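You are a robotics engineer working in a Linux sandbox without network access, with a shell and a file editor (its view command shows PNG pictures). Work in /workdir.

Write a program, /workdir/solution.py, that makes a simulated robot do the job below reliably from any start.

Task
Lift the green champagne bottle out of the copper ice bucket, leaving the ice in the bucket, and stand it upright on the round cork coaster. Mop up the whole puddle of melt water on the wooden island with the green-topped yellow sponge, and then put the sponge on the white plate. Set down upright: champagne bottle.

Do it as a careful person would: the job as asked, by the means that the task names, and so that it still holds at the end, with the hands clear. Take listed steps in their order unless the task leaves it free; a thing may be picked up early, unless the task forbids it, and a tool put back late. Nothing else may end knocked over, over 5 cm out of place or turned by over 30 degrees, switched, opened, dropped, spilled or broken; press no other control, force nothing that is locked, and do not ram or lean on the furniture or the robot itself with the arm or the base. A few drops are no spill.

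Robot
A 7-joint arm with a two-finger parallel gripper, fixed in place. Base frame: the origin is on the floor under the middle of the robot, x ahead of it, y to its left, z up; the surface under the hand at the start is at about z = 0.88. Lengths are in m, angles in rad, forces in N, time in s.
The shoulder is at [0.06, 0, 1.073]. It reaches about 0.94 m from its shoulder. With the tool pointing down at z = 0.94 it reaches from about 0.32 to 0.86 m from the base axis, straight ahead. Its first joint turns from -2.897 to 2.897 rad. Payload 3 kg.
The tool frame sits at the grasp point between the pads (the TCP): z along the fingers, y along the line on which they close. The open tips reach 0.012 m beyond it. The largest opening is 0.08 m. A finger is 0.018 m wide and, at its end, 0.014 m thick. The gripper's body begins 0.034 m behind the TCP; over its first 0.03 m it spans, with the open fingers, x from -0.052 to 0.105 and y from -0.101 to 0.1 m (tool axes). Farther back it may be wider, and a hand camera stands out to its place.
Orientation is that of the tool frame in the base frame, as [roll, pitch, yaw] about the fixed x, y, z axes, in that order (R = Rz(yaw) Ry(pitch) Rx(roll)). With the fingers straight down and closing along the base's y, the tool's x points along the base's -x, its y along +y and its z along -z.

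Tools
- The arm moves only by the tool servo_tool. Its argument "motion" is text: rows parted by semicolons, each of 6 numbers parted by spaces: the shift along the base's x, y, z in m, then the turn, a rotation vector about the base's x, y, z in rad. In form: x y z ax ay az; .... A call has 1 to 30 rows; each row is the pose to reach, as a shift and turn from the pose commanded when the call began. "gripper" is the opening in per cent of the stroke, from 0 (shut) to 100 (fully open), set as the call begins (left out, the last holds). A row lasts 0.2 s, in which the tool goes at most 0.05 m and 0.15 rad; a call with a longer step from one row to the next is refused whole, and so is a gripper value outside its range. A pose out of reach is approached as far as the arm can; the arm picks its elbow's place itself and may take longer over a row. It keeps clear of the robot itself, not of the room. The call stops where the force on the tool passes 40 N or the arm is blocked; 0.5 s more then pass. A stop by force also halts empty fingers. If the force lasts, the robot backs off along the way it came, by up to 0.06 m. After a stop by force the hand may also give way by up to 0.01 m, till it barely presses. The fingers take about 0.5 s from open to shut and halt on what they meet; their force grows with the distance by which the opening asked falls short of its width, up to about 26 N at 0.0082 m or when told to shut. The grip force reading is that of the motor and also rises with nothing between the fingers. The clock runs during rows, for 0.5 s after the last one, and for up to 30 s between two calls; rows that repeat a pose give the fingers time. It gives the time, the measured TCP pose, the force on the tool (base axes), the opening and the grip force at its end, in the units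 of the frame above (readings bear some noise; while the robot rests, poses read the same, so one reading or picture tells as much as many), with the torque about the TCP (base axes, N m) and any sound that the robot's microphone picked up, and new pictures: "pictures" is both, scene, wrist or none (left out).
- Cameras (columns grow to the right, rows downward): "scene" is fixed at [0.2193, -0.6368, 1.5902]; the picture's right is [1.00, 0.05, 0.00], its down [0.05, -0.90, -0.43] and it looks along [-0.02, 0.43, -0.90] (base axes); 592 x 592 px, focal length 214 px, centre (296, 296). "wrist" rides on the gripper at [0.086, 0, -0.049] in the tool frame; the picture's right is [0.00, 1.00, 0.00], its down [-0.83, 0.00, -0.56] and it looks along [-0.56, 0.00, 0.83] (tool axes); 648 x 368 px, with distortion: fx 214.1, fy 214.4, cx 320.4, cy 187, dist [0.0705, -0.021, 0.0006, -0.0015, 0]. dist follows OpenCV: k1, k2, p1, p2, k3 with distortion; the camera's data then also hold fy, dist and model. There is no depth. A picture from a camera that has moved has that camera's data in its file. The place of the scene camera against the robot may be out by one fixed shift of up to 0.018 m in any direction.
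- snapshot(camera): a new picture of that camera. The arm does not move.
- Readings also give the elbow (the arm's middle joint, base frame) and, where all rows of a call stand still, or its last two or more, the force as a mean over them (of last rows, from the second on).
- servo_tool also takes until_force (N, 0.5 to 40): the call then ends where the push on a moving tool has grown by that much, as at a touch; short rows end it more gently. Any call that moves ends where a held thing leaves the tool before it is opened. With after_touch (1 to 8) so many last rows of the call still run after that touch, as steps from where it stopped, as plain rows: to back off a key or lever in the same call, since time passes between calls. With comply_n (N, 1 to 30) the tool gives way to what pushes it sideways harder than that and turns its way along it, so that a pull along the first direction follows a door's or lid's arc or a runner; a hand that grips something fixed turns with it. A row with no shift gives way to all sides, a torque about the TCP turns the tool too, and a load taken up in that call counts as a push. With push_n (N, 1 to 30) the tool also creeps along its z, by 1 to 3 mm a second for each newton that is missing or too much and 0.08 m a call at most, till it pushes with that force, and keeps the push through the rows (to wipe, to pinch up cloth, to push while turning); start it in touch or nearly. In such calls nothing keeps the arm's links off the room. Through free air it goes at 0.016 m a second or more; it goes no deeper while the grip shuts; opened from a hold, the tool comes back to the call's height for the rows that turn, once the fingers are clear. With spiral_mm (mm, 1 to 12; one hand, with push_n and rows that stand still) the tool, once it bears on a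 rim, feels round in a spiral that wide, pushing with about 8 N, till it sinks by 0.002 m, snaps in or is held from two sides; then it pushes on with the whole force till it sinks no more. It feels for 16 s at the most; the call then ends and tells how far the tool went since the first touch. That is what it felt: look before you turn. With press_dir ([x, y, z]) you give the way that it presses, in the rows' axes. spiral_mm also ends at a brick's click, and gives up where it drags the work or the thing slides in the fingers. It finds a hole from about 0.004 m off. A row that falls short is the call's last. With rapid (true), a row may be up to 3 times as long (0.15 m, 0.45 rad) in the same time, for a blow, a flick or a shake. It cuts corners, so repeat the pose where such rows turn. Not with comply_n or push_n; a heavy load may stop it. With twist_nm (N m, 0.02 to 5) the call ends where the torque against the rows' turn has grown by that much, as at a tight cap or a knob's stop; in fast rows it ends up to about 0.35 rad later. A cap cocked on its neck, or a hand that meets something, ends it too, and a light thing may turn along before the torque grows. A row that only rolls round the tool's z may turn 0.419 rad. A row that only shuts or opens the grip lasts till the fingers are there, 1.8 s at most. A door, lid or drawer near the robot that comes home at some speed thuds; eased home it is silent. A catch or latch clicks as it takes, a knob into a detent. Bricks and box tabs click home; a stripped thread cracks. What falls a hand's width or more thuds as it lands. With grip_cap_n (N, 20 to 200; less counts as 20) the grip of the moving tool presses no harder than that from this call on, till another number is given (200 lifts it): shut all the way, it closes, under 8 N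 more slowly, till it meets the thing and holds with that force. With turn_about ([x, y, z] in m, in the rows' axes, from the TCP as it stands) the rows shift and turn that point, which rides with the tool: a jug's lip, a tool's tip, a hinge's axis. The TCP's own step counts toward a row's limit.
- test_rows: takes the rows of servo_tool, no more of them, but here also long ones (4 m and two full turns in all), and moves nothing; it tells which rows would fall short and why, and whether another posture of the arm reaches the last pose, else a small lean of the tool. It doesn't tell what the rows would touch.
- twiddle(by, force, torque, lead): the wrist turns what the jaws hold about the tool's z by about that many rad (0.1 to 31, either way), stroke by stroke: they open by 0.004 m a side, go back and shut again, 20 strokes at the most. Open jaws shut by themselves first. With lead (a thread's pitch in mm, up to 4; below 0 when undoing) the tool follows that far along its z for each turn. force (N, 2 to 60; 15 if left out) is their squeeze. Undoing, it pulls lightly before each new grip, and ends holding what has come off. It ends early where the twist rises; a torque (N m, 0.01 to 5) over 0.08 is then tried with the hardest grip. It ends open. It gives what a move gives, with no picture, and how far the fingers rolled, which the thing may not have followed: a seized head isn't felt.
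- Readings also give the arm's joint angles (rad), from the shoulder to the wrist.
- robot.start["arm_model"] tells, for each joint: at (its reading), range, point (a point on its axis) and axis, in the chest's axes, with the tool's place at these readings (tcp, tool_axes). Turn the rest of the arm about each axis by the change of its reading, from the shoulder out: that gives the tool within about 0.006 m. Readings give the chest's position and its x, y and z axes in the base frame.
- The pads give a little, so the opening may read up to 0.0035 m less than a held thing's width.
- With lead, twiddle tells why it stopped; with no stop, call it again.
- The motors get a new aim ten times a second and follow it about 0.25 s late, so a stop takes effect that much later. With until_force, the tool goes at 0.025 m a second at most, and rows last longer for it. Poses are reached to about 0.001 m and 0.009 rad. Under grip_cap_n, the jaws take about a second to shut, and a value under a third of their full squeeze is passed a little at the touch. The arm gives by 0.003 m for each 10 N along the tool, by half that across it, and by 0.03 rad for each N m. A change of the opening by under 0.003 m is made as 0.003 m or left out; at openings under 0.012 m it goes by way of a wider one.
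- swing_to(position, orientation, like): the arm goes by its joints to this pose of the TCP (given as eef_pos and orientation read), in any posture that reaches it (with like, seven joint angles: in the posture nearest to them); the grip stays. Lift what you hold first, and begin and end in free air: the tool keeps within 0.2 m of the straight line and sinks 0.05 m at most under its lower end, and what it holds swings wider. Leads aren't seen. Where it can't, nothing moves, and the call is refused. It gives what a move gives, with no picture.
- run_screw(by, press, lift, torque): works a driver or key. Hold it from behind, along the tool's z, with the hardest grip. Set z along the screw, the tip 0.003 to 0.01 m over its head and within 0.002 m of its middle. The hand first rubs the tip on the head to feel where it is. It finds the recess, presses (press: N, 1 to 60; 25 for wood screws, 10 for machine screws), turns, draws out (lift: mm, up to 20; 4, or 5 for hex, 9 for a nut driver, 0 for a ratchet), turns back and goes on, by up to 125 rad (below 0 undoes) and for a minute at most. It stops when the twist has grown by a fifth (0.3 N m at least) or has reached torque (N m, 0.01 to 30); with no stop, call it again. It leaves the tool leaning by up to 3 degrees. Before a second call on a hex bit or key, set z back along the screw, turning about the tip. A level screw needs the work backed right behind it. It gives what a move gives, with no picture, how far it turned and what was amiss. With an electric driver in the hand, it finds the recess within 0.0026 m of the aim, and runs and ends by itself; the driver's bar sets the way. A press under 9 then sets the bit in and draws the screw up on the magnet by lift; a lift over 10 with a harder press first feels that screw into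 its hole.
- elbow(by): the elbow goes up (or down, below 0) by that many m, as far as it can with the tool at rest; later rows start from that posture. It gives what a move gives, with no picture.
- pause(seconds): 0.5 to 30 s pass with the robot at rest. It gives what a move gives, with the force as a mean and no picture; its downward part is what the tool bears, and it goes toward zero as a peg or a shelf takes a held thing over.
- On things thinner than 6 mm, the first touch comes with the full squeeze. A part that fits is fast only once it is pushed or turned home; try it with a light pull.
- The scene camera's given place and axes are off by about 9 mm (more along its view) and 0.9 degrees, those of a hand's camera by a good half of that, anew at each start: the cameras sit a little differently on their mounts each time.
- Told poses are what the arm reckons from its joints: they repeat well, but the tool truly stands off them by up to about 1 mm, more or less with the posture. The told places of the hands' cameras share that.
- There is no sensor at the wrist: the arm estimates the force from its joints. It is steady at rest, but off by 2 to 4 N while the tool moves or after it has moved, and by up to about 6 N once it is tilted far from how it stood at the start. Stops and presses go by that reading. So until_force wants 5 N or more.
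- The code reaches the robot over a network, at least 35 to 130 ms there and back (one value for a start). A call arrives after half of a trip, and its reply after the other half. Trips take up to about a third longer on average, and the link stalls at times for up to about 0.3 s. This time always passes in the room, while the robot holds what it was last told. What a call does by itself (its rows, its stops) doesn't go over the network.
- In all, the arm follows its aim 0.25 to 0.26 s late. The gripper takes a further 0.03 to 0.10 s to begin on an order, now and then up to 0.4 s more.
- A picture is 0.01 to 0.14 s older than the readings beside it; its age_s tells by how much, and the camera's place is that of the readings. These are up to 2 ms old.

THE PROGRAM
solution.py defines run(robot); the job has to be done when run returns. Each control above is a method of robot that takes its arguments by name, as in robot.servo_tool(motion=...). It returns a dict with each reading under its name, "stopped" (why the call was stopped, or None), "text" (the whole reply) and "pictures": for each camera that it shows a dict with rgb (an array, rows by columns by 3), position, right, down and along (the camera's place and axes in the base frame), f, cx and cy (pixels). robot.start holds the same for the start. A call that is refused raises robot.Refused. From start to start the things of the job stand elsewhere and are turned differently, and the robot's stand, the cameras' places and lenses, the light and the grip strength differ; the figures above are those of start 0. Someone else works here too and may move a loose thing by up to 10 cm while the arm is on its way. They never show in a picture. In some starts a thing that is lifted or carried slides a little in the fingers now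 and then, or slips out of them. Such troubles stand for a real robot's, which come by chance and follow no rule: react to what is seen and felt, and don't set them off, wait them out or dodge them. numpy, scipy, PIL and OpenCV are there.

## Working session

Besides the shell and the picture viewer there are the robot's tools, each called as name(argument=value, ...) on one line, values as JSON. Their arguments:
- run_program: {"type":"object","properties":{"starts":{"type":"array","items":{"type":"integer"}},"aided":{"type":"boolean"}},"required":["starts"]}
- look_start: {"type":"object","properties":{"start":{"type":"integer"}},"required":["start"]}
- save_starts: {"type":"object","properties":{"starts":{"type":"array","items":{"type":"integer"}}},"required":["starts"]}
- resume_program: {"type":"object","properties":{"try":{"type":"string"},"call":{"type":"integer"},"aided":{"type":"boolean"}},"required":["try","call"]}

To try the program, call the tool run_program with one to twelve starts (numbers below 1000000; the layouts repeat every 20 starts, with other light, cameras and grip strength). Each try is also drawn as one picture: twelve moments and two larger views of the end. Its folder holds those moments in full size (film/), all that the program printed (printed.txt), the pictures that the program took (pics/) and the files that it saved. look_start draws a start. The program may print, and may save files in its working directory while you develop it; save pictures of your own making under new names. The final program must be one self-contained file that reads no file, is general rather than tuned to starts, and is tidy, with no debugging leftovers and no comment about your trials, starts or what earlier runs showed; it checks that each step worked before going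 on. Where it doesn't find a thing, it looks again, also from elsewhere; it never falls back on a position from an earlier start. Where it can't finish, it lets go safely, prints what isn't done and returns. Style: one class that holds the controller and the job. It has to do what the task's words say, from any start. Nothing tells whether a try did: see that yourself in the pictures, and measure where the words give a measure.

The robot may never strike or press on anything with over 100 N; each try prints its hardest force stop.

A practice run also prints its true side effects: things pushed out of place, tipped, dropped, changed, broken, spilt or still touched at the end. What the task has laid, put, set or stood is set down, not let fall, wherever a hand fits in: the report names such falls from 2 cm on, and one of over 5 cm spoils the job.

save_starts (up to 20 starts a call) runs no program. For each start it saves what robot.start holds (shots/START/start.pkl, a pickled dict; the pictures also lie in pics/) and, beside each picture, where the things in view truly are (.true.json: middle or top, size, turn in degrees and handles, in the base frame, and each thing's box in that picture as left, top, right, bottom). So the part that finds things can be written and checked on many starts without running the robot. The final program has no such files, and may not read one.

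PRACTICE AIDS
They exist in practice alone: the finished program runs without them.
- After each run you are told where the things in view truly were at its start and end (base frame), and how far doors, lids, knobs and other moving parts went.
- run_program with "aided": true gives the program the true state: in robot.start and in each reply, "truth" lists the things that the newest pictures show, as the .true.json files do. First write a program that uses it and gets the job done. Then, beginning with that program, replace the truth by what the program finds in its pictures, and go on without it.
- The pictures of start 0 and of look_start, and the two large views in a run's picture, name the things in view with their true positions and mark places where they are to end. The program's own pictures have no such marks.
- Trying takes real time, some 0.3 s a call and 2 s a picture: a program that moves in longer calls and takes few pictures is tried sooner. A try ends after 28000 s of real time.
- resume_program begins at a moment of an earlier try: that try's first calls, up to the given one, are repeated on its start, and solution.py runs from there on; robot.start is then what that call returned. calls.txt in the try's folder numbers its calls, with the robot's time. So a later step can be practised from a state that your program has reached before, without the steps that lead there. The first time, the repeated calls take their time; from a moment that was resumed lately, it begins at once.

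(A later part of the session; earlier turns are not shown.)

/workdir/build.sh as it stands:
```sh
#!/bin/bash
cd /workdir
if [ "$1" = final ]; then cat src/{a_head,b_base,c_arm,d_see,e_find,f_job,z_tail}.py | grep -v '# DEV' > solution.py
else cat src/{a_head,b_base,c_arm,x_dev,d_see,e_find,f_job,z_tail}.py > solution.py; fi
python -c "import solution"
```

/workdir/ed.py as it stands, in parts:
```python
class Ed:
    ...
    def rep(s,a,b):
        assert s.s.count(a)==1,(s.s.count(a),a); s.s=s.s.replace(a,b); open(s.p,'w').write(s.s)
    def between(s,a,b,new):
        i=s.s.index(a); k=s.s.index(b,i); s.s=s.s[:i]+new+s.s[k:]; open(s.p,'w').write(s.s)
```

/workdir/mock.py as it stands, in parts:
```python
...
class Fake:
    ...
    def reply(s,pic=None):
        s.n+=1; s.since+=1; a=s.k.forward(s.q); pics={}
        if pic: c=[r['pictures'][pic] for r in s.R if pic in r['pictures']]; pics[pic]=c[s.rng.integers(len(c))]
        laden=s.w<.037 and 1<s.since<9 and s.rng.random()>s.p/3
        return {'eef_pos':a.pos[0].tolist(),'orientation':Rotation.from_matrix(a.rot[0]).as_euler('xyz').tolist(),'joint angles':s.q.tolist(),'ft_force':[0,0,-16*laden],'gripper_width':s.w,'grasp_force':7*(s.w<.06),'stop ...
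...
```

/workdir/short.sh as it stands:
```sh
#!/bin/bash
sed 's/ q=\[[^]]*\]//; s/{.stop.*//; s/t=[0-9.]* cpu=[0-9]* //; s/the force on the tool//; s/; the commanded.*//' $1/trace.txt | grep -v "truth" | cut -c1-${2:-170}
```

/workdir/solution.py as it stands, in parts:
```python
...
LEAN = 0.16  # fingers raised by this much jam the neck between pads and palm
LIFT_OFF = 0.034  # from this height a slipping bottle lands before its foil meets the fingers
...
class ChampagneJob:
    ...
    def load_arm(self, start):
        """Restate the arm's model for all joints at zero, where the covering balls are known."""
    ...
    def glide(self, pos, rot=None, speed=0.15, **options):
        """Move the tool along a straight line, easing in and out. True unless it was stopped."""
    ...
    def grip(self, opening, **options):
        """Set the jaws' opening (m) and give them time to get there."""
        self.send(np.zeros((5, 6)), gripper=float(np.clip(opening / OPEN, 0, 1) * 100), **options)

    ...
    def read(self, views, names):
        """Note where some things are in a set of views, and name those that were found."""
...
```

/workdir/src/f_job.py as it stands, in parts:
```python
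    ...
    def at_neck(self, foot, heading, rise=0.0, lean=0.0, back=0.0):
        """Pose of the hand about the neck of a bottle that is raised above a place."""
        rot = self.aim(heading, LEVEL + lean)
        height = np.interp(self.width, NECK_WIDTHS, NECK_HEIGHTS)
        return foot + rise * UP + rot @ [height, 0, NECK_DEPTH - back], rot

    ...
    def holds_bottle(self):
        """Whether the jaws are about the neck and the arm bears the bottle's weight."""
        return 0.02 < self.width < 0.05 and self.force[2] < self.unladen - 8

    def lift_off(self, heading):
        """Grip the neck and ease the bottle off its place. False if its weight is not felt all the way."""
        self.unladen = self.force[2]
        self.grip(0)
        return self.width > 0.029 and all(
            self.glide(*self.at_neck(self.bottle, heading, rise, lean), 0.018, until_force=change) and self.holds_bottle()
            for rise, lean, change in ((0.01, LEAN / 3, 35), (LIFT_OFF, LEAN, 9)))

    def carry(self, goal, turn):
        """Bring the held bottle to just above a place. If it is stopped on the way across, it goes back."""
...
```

```bash
cd /workdir && for d in runs/035_start73005 runs/041_start73005 runs/034_start403 runs/041_start403 runs/041_start14015; do echo == $d; ./short.sh $d 190 | grep -A9 "bottle seen" | head -34; done; echo; ./short.sh runs/041_start47018 220 | grep -B4 -A6 "^  \[82\]"
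```

```text
== runs/035_start73005
bottle seen [0.64083251 0.36783349 0.97      ]
  [21] glide<move_bottle p=[0.6446 0.3869 1.1943] F=[-3.6 -0.2 2.6] w=0.08 g=0.1 room=0.035  
  [22] grip<move_bottle p=[0.6444 0.3874 1.1946] F=[-3.4 1.0 2.6] w=0.0343 g=24.4 room=0.035  
  [23] glide<move_bottle p=[0.6368 0.3481 1.2249] F=[-3.7 2.2 6.1] w=0.0331 g=23.6 room=0.049  
  [24] grip<leave_bottle p=[0.6367 0.3476 1.2217] F=[-3.8 1.3 3.1] w=0.08 g=0.1 room=0.047  
  [25] glide<leave_bottle p=[0.6297 0.3125 1.2204] F=[-4.3 2.1 1.7] w=0.08 g=0.1 room=0.054  
  [26] glide<leave_bottle p=[0.6273 0.298 1.365] F=[-5.0 0.4 1.6] w=0.08 g=0.0 room=0.133  
enter 0.079 [ 0.    -0.02  -0.023  0.   ] [ 1.03  0.21  0.75  0.96 -0.12  2.27  0.14]
  [27] swing<enter<look_from p=[0.4432 0.4493 1.4174] F=[-2.6 1.6 1.2] w=0.08 g=0.1 room=0.130  
  [28] swing<enter<look_from p=[0.2822 0.4764 1.4237] F=[-1.1 2.1 -0.2] w=0.08 g=0.1 room=0.126  
--
bottle seen [0.6348288  0.33987136 0.97      ]
  [48] glide<move_bottle p=[0.6392 0.3598 1.1938] F=[-4.4 -0.6 3.1] w=0.08 g=0.1 room=0.034  
  [49] grip<move_bottle p=[0.6392 0.3607 1.1942] F=[-4.2 0.4 1.4] w=0.0343 g=24.5 room=0.035  
  [50] glide<move_bottle p=[0.6304 0.3199 1.2207] F=[-4.0 2.0 -9.1] w=0.0347 g=23.9 room=0.051  
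  [51] glide<reach p=[0.6299 0.3204 1.3867] F=[-4.3 0.7 -12.9] w=0.032 g=24.1 room=0.133  
  [52] glide<reach p=[0.4002 0.327 1.3899] F=[-3.6 1.9 -12.7] w=0.0218 g=24.1 room=0.062  {'heard': 'pop'}
  [53] glide<reach p=[0.3993 0.322 1.2093] F=[-3.6 -0.6 -12.8] w=0.0218 g=24.2 room=0.053  
  [54] glide<reach p=[0.3991 0.3221 1.164] F=[-2.3 1.7 -9.3] w=0.0218 g=24.2 room=0.046  
  [55] look<follow_coaster p=[0.3991 0.322 1.164] F=[-2.4 1.7 -8.9] w=0.0218 g=24.0 room=0.046  
   scores cork_edge [0.54, 0.36, 0.21]
== runs/041_start73005
bottle seen [0.6404519 0.367771  0.97     ]
  [22] glide<move_bottle p=[0.6449 0.3868 1.1946] F=[-4.0 0.4 3.4] w=0.08 g=0.0 room=0.035  
  [23] grip<lift_off p=[0.6447 0.3872 1.1951] F=[-4.0 1.6 3.7] w=0.0343 g=24.1 room=0.035  
  [24] glide<<genexpr> p=[0.6419 0.3711 1.2015] F=[-3.3 1.4 -13.3] w=0.0335 g=24.3 room=0.036  
  [25] glide<<genexpr> p=[0.6363 0.3466 1.2324] F=[-3.1 1.5 -13.0] w=0.0335 g=23.5 room=0.060  
  [26] glide<reach p=[0.6365 0.3472 1.3866] F=[-3.3 1.8 -12.6] w=0.0335 g=23.8 room=0.133  
  [27] glide<reach p=[0.4008 0.3284 1.3871] F=[-3.9 1.1 -13.3] w=0.032 g=24.4 room=0.094  
  [28] glide<reach p=[0.4004 0.3261 1.1768] F=[-2.6 1.4 -13.1] w=0.032 g=24.1 room=0.051  
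  [29] glide<reach p=[0.4012 0.3269 1.13] F=[-4.0 0.3 -13.0] w=0.032 g=24.0 room=0.046  
  [30] look<follow_coaster p=[0.4011 0.327 1.1298] F=[-4.0 0.4 -12.9] w=0.032 g=24.6 room=0.046  
== runs/034_start403
bottle seen [0.53932005 0.36915149 0.97      ]
  [22] glide<move_bottle p=[0.5575 0.3768 1.1945] F=[-4.3 -1.4 3.9] w=0.08 g=0.0 room=0.034  
  [23] grip<move_bottle p=[0.5573 0.3771 1.1946] F=[-3.3 0.1 5.0] w=0.0354 g=41.8 room=0.034  
  [24] glide<move_bottle p=[0.5216 0.3629 1.2183] F=[-2.2 0.2 -8.8] w=0.0352 g=42.0 room=0.043  
  [25] glide<set_down p=[0.5204 0.3631 1.218] F=[-0.5 0.9 0.2] w=0.0352 g=41.7 room=0.043 stopped in row 6:  changed by as much as was asked
  [26] glide<set_down p=[0.5197 0.3629 1.2207] F=[-1.9 0.2 -14.5] w=0.0352 g=42.6 room=0.044  
  [27] glide<set_down p=[0.5464 0.3727 1.2245] F=[-2.0 -2.4 -13.1] w=0.035 g=42.1 room=0.049  
  [28] set_down<move_bottle p=[0.5463 0.3728 1.2225] F=[-2.1 -3.2 -14.1] w=0.035 g=42.1 room=0.048  
  [29] set_down<move_bottle p=[0.5467 0.3733 1.2217] F=[-2.0 -2.5 -14.3] w=0.035 g=41.9 room=0.048  
  [30] set_down<move_bottle p=[0.5466 0.3734 1.22] F=[-1.8 -1.5 -13.5] w=0.035 g=41.7 room=0.048  
--
bottle seen [0.53892859 0.36900529 0.97      ]
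  [60] glide<move_bottle p=[0.5572 0.3754 1.1948] F=[-3.9 -2.0 4.1] w=0.0798 g=0.0 room=0.035  
  [61] grip<move_bottle p=[0.5581 0.3753 1.1944] F=[-2.1 -1.0 4.2] w=0.0338 g=41.5 room=0.035  
  [62] glide<move_bottle p=[0.5201 0.3641 1.222] F=[-1.6 -1.9 -14.4] w=0.0322 g=41.9 room=0.048  
  [63] glide<reach p=[0.519 0.3631 1.3909] F=[-2.0 -0.3 -14.2] w=0.0322 g=42.7 room=0.100  
  [64] glide<reach p=[0.2965 0.3537 1.3918] F=[-0.5 -2.8 -13.1] w=0.0322 g=42.2 room=0.091  
  [65] glide<reach p=[0.2967 0.3541 1.175] F=[-1.3 -1.0 -13.0] w=0.0322 g=41.6 room=0.039  
  [66] glide<reach p=[0.2974 0.354 1.1294] F=[-0.9 -1.0 -12.5] w=0.0311 g=42.2 room=0.035  
  [67] look<follow_coaster p=[0.2974 0.354 1.1294] F=[-1.0 -1.0 -12.5] w=0.0311 g=41.9 room=0.035  
   scores cork_edge [0.74, 0.32, 0.31]
== runs/041_start403
bottle seen [0.53937368 0.3684058  0.97      ]
  [22] glide<move_bottle p=[0.5573 0.3774 1.1938] F=[-1.8 -0.6 2.1] w=0.08 g=0.1 room=0.033  
  [23] grip<lift_off p=[0.5571 0.3776 1.1938] F=[-3.3 -1.6 0.1] w=0.0359 g=42.1 room=0.033  
  [24] glide<<genexpr> p=[0.5436 0.3717 1.204] F=[-1.4 -0.8 -13.5] w=0.0347 g=42.0 room=0.038  
  [25] glide<<genexpr> p=[0.5202 0.3619 1.2284] F=[-0.5 -1.9 -12.2] w=0.0347 g=41.7 room=0.043  
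  [26] glide<reach p=[0.5202 0.3628 1.3858] F=[-3.4 1.2 -13.0] w=0.0347 g=42.2 room=0.079  
  [27] glide<reach p=[0.2983 0.354 1.3865] F=[-1.6 -0.9 -13.1] w=0.0334 g=41.7 room=0.089  
  [28] glide<reach p=[0.2976 0.3547 1.1713] F=[-2.3 -0.9 -15.0] w=0.0334 g=41.4 room=0.033  
  [29] glide<reach p=[0.2972 0.3554 1.1254] F=[-2.3 0.3 -12.9] w=0.0334 g=42.2 room=0.033  
  [30] look<follow_coaster p=[0.2972 0.3554 1.1254] F=[-2.0 0.2 -12.7] w=0.0334 g=41.8 room=0.033  
== runs/041_start14015
bottle seen [ 0.68073957 -0.1551286   0.97      ]
  [22] glide<move_bottle p=[0.6899 -0.1376 1.1945] F=[1.1 -3.8 -1.6] w=0.08 g=0.1 room=0.033  
  [23] grip<lift_off p=[0.6898 -0.1384 1.1945] F=[1.4 -3.3 -1.4] w=0.0346 g=24.2 room=0.034  
  [24] glide<<genexpr> p=[0.6815 -0.1513 1.2041] F=[2.7 -1.6 -18.1] w=0.0333 g=20.9 room=0.039  
  [25] glide<<genexpr> p=[0.6757 -0.1613 1.2209] F=[3.1 -2.1 -1.2] w=0.0355 g=0.5 room=0.050 stopped in row 7:  changed by as much as was asked
  [26] grip<leave_bottle p=[0.6748 -0.1617 1.2171] F=[2.5 -1.7 -1.8] w=0.08 g=0.0 room=0.047  
  [27] glide<leave_bottle p=[0.656 -0.1917 1.2178] F=[2.1 -0.9 -0.4] w=0.08 g=0.0 room=0.051  
  [28] glide<leave_bottle p=[0.6481 -0.2046 1.3657] F=[1.6 -2.4 -2.3] w=0.08 g=0.0 room=0.120  
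enter 0.073 [-0.016 -0.012 -0.016  0.004] [ 0.81  0.2   0.09  0.9  -0.    2.3   0.06]
  [29] swing<enter<look_from p=[0.6119 0.0354 1.3931] F=[-0.1 -2.2 -1.1] w=0.08 g=0.1 room=0.105  
--
bottle seen [ 0.67238192 -0.16775249  0.97      ]
  [52] glide<move_bottle p=[0.6807 -0.1501 1.1939] F=[1.1 -3.6 0.8] w=0.08 g=0.1 room=0.035  
  [53] grip<lift_off p=[0.6807 -0.1499 1.1938] F=[2.4 -2.6 -0.7] w=0.0342 g=24.2 room=0.034  
  [54] glide<<genexpr> p=[0.6735 -0.1637 1.2047] F=[0.8 -2.2 -16.7] w=0.0336 g=25.7 room=0.039  
  [55] glide<<genexpr> p=[0.6609 -0.1857 1.2293] F=[2.7 -2.7 -17.6] w=0.0336 g=24.7 room=0.057  
  [56] glide<reach p=[0.6608 -0.1847 1.3864] F=[2.8 -1.5 -19.0] w=0.0307 g=24.9 room=0.114  
  [57] glide<reach p=[0.4389 -0.0463 1.3986] F=[2.4 -2.9 -19.1] w=0.0307 g=25.7 room=0.058  
  [58] glide<reach p=[0.4378 -0.045 1.1822] F=[1.5 -1.4 -16.6] w=0.0307 g=25.0 room=0.059  
  [59] glide<reach p=[0.4382 -0.0458 1.1352] F=[2.0 -2.3 -16.4] w=0.0301 g=25.1 room=0.056  
  [60] look<follow_coaster p=[0.4382 -0.0461 1.1356] F=[2.7 -2.0 -16.6] w=0.0294 g=25.1 room=0.056  

  [79] glide<take_sponge p=[0.0083 0.7341 0.9037] F=[-2.2 -1.4 -2.5] w=0.0794 g=0.1 room=0.025  
  [80] look<take_sponge p=[0.0083 0.7341 0.9039] F=[-2.3 -1.4 -2.6] w=0.0794 g=0.1 room=0.025  
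share 1.0 63.0
  [81] grip<take_sponge p=[0.0083 0.734 0.9042] F=[-2.0 -1.7 0.1] w=0.0392 g=7.6 room=0.026  
  [82] glide<take_sponge p=[0.0078 0.7345 0.9419] F=[-0.2 -1.1 -1.9] w=0.0395 g=7.2 room=0.032 stopped in row 4: the held thing left the tool
  [83] look<holds_sponge p=[0.0078 0.7344 0.9419] F=[-1.5 -3.0 -1.0] w=0.0395 g=6.4 room=0.031  
share 1.0 63.0
enter 0.038 [-2.024] [ 0.98  0.63  0.18  1.41 -0.08  1.71  0.05]
  [84] swing<enter<mop p=[-0.0038 0.7221 1.0308] F=[2.1 -1.2 -0.5] w=0.0395 g=6.9 room=0.053  
  [85] swing<enter<mop p=[0.2263 0.625 1.0222] F=[0.0 0.4 -0.9] w=0.0395 g=6.8 room=0.088  
  [86] swing<enter<mop p=[0.32 0.5268 0.9616] F=[2.3 0.8 -0.5] w=0.0395 g=6.9 room=0.066  
```

View /workdir/pics/a.png

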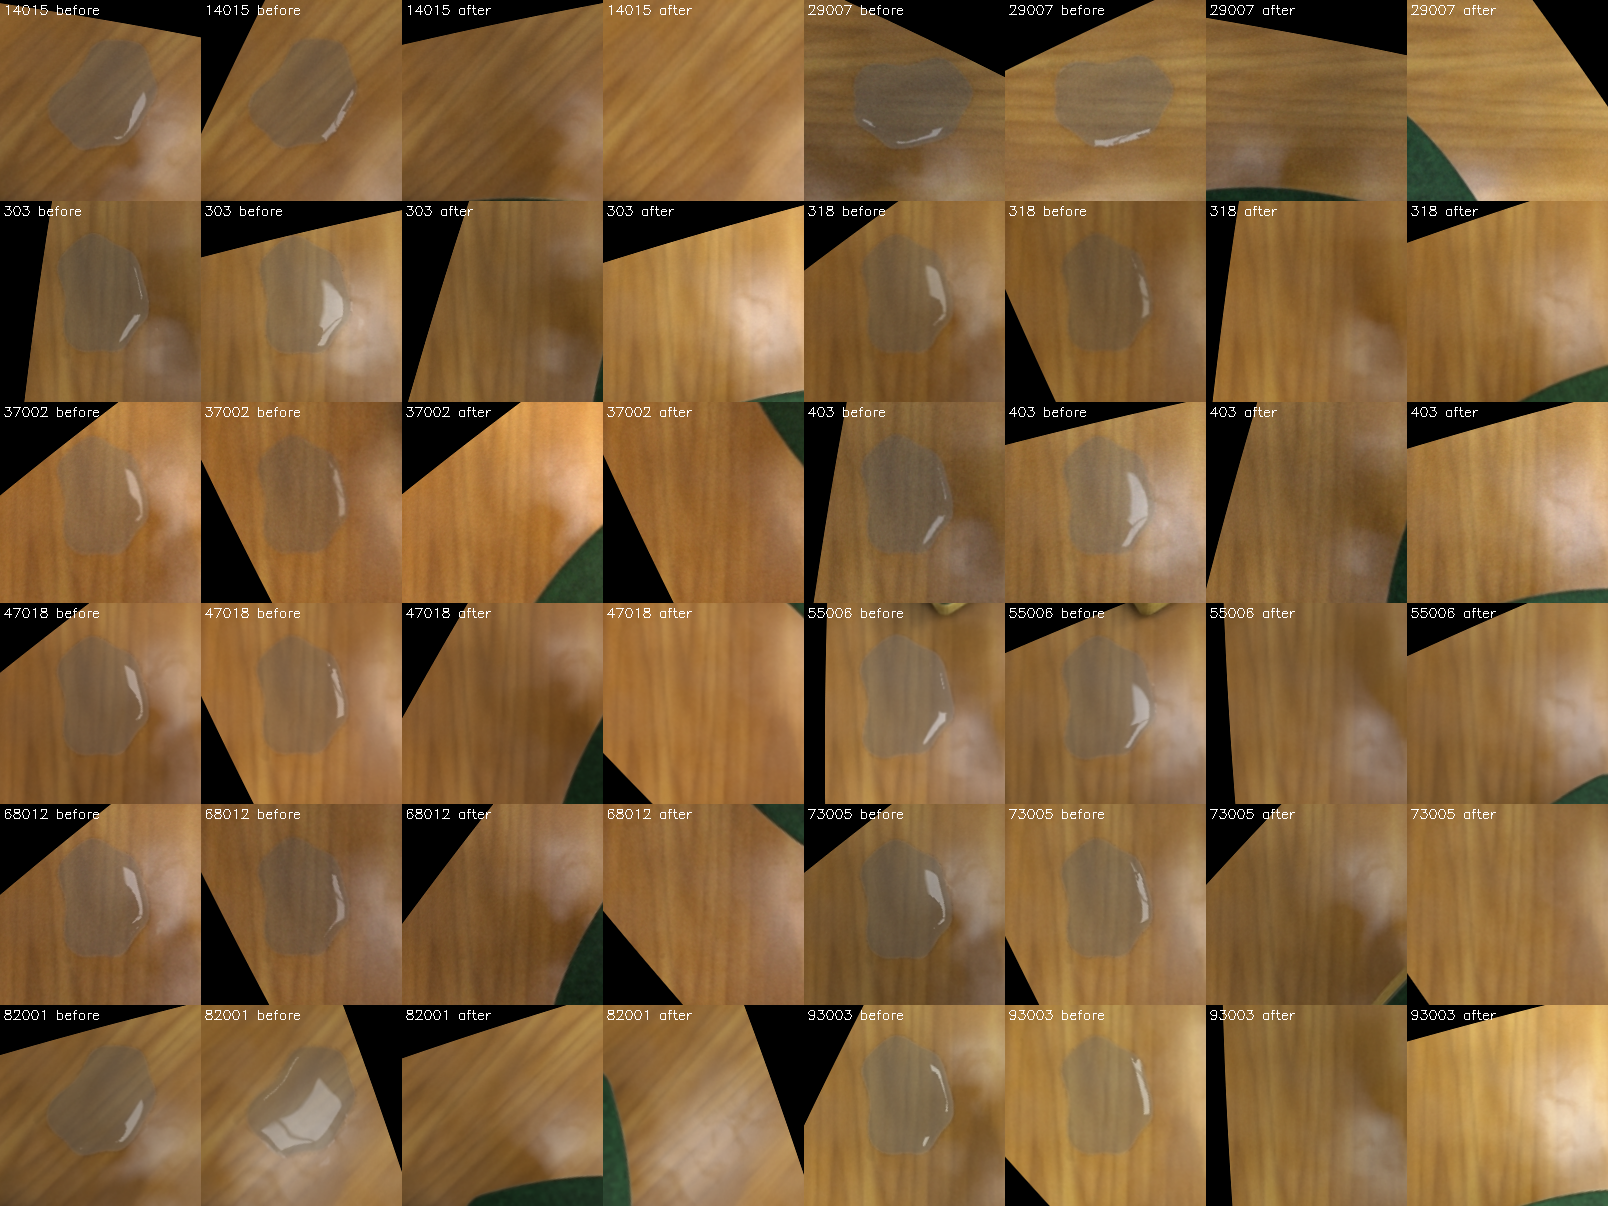

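```bash
cd /workdir && cp -r src src_bak041 && cat ed.py && cat > e1.py <<'EOF'
from ed import Ed
Ed('f_job').between('    def lift_off(self, heading):','    def carry(self, goal, turn):','''    def lift_off(self, heading):
        """Grip the neck and ease the bottle off its place. False if its weight is not felt all the way."""
        self.unladen = self.force[2]
        self.grip(0)
        if self.width <= 0.029:
            return False
        for rise, lean, change in ((0.01, LEAN / 3, 35), (LIFT_OFF, LEAN, 9)):
            pose = self.at_neck(self.bottle, heading, rise, lean)
            if not (self.glide(*pose, speed=0.018, until_force=change) and self.holds_bottle()):
                return False
        return True

''')
EOF
python e1.py; grep -n -A16 "def lift_off" src/f_job.py; ./build.sh final; awk 'length>110{print FILENAME":"FNR": "length}' solution.py; wc solution.py; python -m pyflakes solution.py; python -m pycodestyle --max-line-length=120 solution.py | head
```

```text
class Ed:
    def __init__(s,n): s.p=f'/workdir/src/{n}.py'; s.s=open(s.p).read()
    def rep(s,a,b):
        assert s.s.count(a)==1,(s.s.count(a),a); s.s=s.s.replace(a,b); open(s.p,'w').write(s.s)
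    def between(s,a,b,new):
        i=s.s.index(a); k=s.s.index(b,i); s.s=s.s[:i]+new+s.s[k:]; open(s.p,'w').write(s.s)
117:    def lift_off(self, heading):
118-        """Grip the neck and ease the bottle off its place. False if its weight is not felt all the way."""
119-        self.unladen = self.force[2]
120-        self.grip(0)
121-        if self.width <= 0.029:
122-            return False
123-        for rise, lean, change in ((0.01, LEAN / 3, 35), (LIFT_OFF, LEAN, 9)):
124-            pose = self.at_neck(self.bottle, heading, rise, lean)
125-            if not (self.glide(*pose, speed=0.018, until_force=change) and self.holds_bottle()):
126-                return False
127-        return True
128-
129-    def carry(self, goal, turn):
130-        """Bring the held bottle to just above a place. If it is stopped on the way across, it goes back."""
131-        def reach(station, speed=0.055, **options):
132-            return self.glide(*self.at_neck(*station, LEAN), speed, **options) and self.holds_bottle()
133-
solution.py:416: 115
solution.py:483: 113
solution.py:495: 112
solution.py:559: 115
solution.py:566: 118
solution.py:570: 117
solution.py:583: 112
solution.py:589: 118
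solution.py:605: 119
solution.py:677: 113
solution.py:705: 111
solution.py:772: 114
solution.py:914: 120
solution.py:918: 112
solution.py:925: 115
solution.py:931: 112
solution.py:1022: 114
 1057  6464 56705 solution.py
python3.13: No module named pyflakes
python3.13: No module named pycodestyle
```

```bash
cd /workdir && cat > e2.py <<'EOF'
from ed import Ed
Ed('b_base').rep('''        self.load_arm(robot.start)
''','''        self.sounds = []
        self.load_arm(robot.start)
''')
Ed('c_arm').rep('''            print("Heard:", reply["heard"])
''','''            self.sounds.append(str(reply["heard"]))
''')
Ed('f_job').rep('''        print("Not done: " + "; ".join(undone) if undone else "All done.")''','''        print("Not done: " + "; ".join(undone) if undone else "All steps done.")
        if self.sounds:
            print("Something may have come to harm. Heard:", "; ".join(self.sounds))''')
EOF
python e2.py; ./build.sh final; cat > unused.py <<'EOF'
import ast,collections
t=ast.parse(open('solution.py').read())
loads=collections.Counter()
for n in ast.walk(t):
    if isinstance(n,ast.Name) and isinstance(n.ctx,ast.Load): loads[n.id]+=1
    if isinstance(n,ast.Attribute) and isinstance(n.ctx,ast.Load): loads[n.attr]+=1
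for n in ast.walk(t):
    if isinstance(n,ast.FunctionDef):
        if not loads[n.name]: print('func',n.name)
        L={m.id for m in ast.walk(n) if isinstance(m,ast.Name) and isinstance(m.ctx,ast.Load)}
        for m in ast.walk(n):
            if isinstance(m,ast.Name) and isinstance(m.ctx,ast.Store) and m.id not in L and m.id!='_': print('local',n.name,m.id)
        for a in n.args.args:
            if a.arg not in L: print('arg',n.name,a.arg)
    if isinstance(n,ast.Attribute) and isinstance(n.ctx,ast.Store) and not loads[n.attr]: print('attr',n.attr)
    if isinstance(n,ast.alias) and not loads[n.asname or n.name]: print('import',n.name)
for n in t.body:
    if isinstance(n,ast.Assign):
        for m in ast.walk(n.targets[0]):
            if isinstance(m,ast.Name) and not loads[m.id]: print('const',m.id)
print([type(n).__name__+':'+n.name for n in t.body if hasattr(n,'name')])
EOF
python unused.py; grep -nE "DEV|self\.log|trace|open\(|pickle|truth|print\(|start [0-9]|trial" solution.py; grep -n "#" solution.py | grep -v -- "-----"; cat mock.py | head -70; tail -30 mock.out
```

```text
func __init__
func find_bucket
func find_glasses
func find_coaster
func find_puddle
arg price heading
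['ClassDef:ChampagneJob', 'FunctionDef:run']
744:        print("Not found:", ", ".join(sorted(missing)))
1054:        print("Not done: " + "; ".join(undone) if undone else "All steps done.")
1056:            print("Something may have come to harm. Heard:", "; ".join(self.sounds))
12:# In the order of finding: the tall things come first, since they hide the others.
15:# Heights of the surfaces that things stand on, and sizes of the things (m).
21:# The bottle's neck tapers, so the jaws' opening tells how high above its foot they hold it.
24:NECK_DEPTH = 0.016  # how far behind the TCP the neck lies when it rests against the palm
25:LEVEL = 1.575  # tilt of a level hand
26:LEAN = 0.16  # fingers raised by this much jam the neck between pads and palm
27:LIFT_OFF = 0.034  # from this height a slipping bottle lands before its foil meets the fingers
28:SPONGE_HOLD = 0.024  # height of the TCP above the underside of the held sponge
32:ROOMY, SCANT = 0.016, 0.002  # room that a plan should leave, and room that it must leave
35:# Places to look from: bearing from the island's middle, reach, turn and tilt of the hand.
39:# Balls that cover the arm when it points straight up: joint, x, y, z from the shoulder, radius.
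51:# Balls that cover the hand and its camera, in the tool frame: x, y, z, radius.
57:# Balls that cover the robot's own camera mast, in the base frame: x, y, z, radius.
74:        self.mount = np.zeros(6)  # shift and turn of the hand's camera from its told place
75:        self.unladen = 0.0  # reading of the upward force just before the bottle is gripped
76:        self.tilt = None  # tilt of the fingers against the sponge, while it is held
from env import *
import traceback,io,contextlib,collections
from multiprocessing import Pool
cv2.setNumThreads(1)
D=dirs('023')
class Fake:
    class Refused(Exception): pass
    def __init__(s,d,rng,p):
        s.R=[pickle.load(open(f,'rb')) for f in sorted(glob.glob(d+'/r*.pkl'))[:30]]; s.start=s.R[0]; s.rng=rng; s.p=p
        s.k=ChampagneJob(s); s.q=s.k.joints.copy(); s.w=.08; s.n=0; s.since=0
    def reply(s,pic=None):
        s.n+=1; s.since+=1; a=s.k.forward(s.q); pics={}
        if pic: c=[r['pictures'][pic] for r in s.R if pic in r['pictures']]; pics[pic]=c[s.rng.integers(len(c))]
        laden=s.w<.037 and 1<s.since<9 and s.rng.random()>s.p/3
        return {'eef_pos':a.pos[0].tolist(),'orientation':Rotation.from_matrix(a.rot[0]).as_euler('xyz').tolist(),'joint angles':s.q.tolist(),'ft_force':[0,0,-16*laden],'gripper_width':s.w,'grasp_force':7*(s.w<.06),'stopped':'x' if s.rng.random()<s.p/10 else None,'pictures':pics}
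    def servo_tool(s,motion,gripper=None,pictures=None,**k):
        rows=np.array([[float(x) for x in r.split()] for r in motion.split(';')]); assert len(rows)<=30 and np.isfinite(rows).all()
        st=np.diff(np.vstack([np.zeros(6),rows]),axis=0); assert np.linalg.norm(st[:,:3],axis=1).max()<=.05 and np.linalg.norm(st[:,3:],axis=1).max()<=.15,st
        a=s.k.forward(s.q)
        for r in rows: s.q=s.k.solve([s.q],a.pos+r[:3],Rotation.from_rotvec(r[3:]).as_matrix()@a.rot)[0][0]
        if gripper is not None: s.w=max(gripper*.0008,.035); s.since=0
        return s.reply(pictures)
    def swing_to(s,position,orientation,like):
        if s.rng.random()<s.p/10: raise s.Refused('no')
        s.q=np.array(like); return s.reply()
def f(seed):
    rng=np.random.default_rng(seed); d=D[seed%len(D)]; L=layout(int(d.split('start')[-1])); p=rng.choice([.1,.25,.5]); rb=Fake(d,rng,p); j=ChampagneJob(rb); real=seed%8==7
    if not real:
        t=SimpleNamespace(); known(t,L)
        def mk(n):
            def g(views,near=None):
                assert len(views)
                if rng.random()<p*(2 if n==lost else .5): return None
                if n=='bottle' and rng.random()<.6 and rb.n>30: return t.coaster
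                return getattr(t,n)
            return g
        t.puddle=L['puddle']+rng.uniform(-.035,.035,(500,2)); lost=rng.choice(LOOSE_THINGS+('puddle',))
        for n in LOOSE_THINGS+('puddle',): setattr(j,'find_'+n,mk(n))
        j.calibrate=lambda v:None
        j.sponge_share=lambda v,tilt,below=0:float(rng.random()>p/2)+0*tilt
        j.find_drops=lambda v:[None,[],[1],[1]][rng.integers(4)]
        j.cork_discs=lambda v,near=None:[(rng.random(),t.coaster+np.r_[rng.normal(0,.05,2),0]) for _ in range(3)]
    o=io.StringIO(); t0=time.time()
    try:
        with contextlib.redirect_stdout(o): j.run()
        return f'{seed} {real} {p} n{rb.n} {time.time()-t0:.0f}s held={j.tilt} w={rb.w} '+o.getvalue().splitlines()[-1][:70]
    except Exception: return f'{seed} '+' '.join(f.name+':'+str(f.lineno) for f in traceback.extract_tb(sys.exc_info()[2])[-3:])+' '+repr(sys.exc_info()[1])[:120]
for r in Pool(2).imap_unordered(f,range(int(sys.argv[1]),int(sys.argv[2]))): print(r,flush=True)
0 False 0.5 n137 30s held=None w=0.08 Not done: mopping up the puddle; putting the sponge on the plate
1 False 0.25 n381 237s held=None w=0.08 Not done: mopping up the puddle; putting the sponge on the plate
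2 False 0.5 n167 407s held=None w=0.08 Not done: standing the bottle on the coaster; mopping up the puddle; p
4 False 0.5 n322 114s held=0.5 w=0.038 Not done: mopping up the puddle; putting the sponge on the plate
5 False 0.5 n155 12s held=None w=0.08 Not done: mopping up the puddle; putting the sponge on the plate
3 False 0.5 n166 385s held=None w=0.08 Not done: standing the bottle on the coaster; mopping up the puddle; p
6 False 0.25 n328 138s held=None w=0.08 Not done: putting the sponge on the plate
8 False 0.5 n438 392s held=None w=0.08 Not done: mopping up the puddle; putting the sponge on the plate
9 False 0.25 n244 504s held=None w=0.08 Not done: mopping up the puddle; putting the sponge on the plate
10 False 0.5 n439 191s held=None w=0.08 Not done: mopping up the puddle; putting the sponge on the plate
7 True 0.5 n255 1231s held=None w=0.08 Not done: mopping up the puddle; putting the sponge on the plate
12 False 0.25 n212 64s held=None w=0.08 Not done: standing the bottle on the coaster; putting the sponge on th
11 False 0.1 n294 140s held=None w=0.08 Not done: putting the sponge on the plate
13 False 0.5 n212 100s held=None w=0.08 Not done: mopping up the puddle; putting the sponge on the plate
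```

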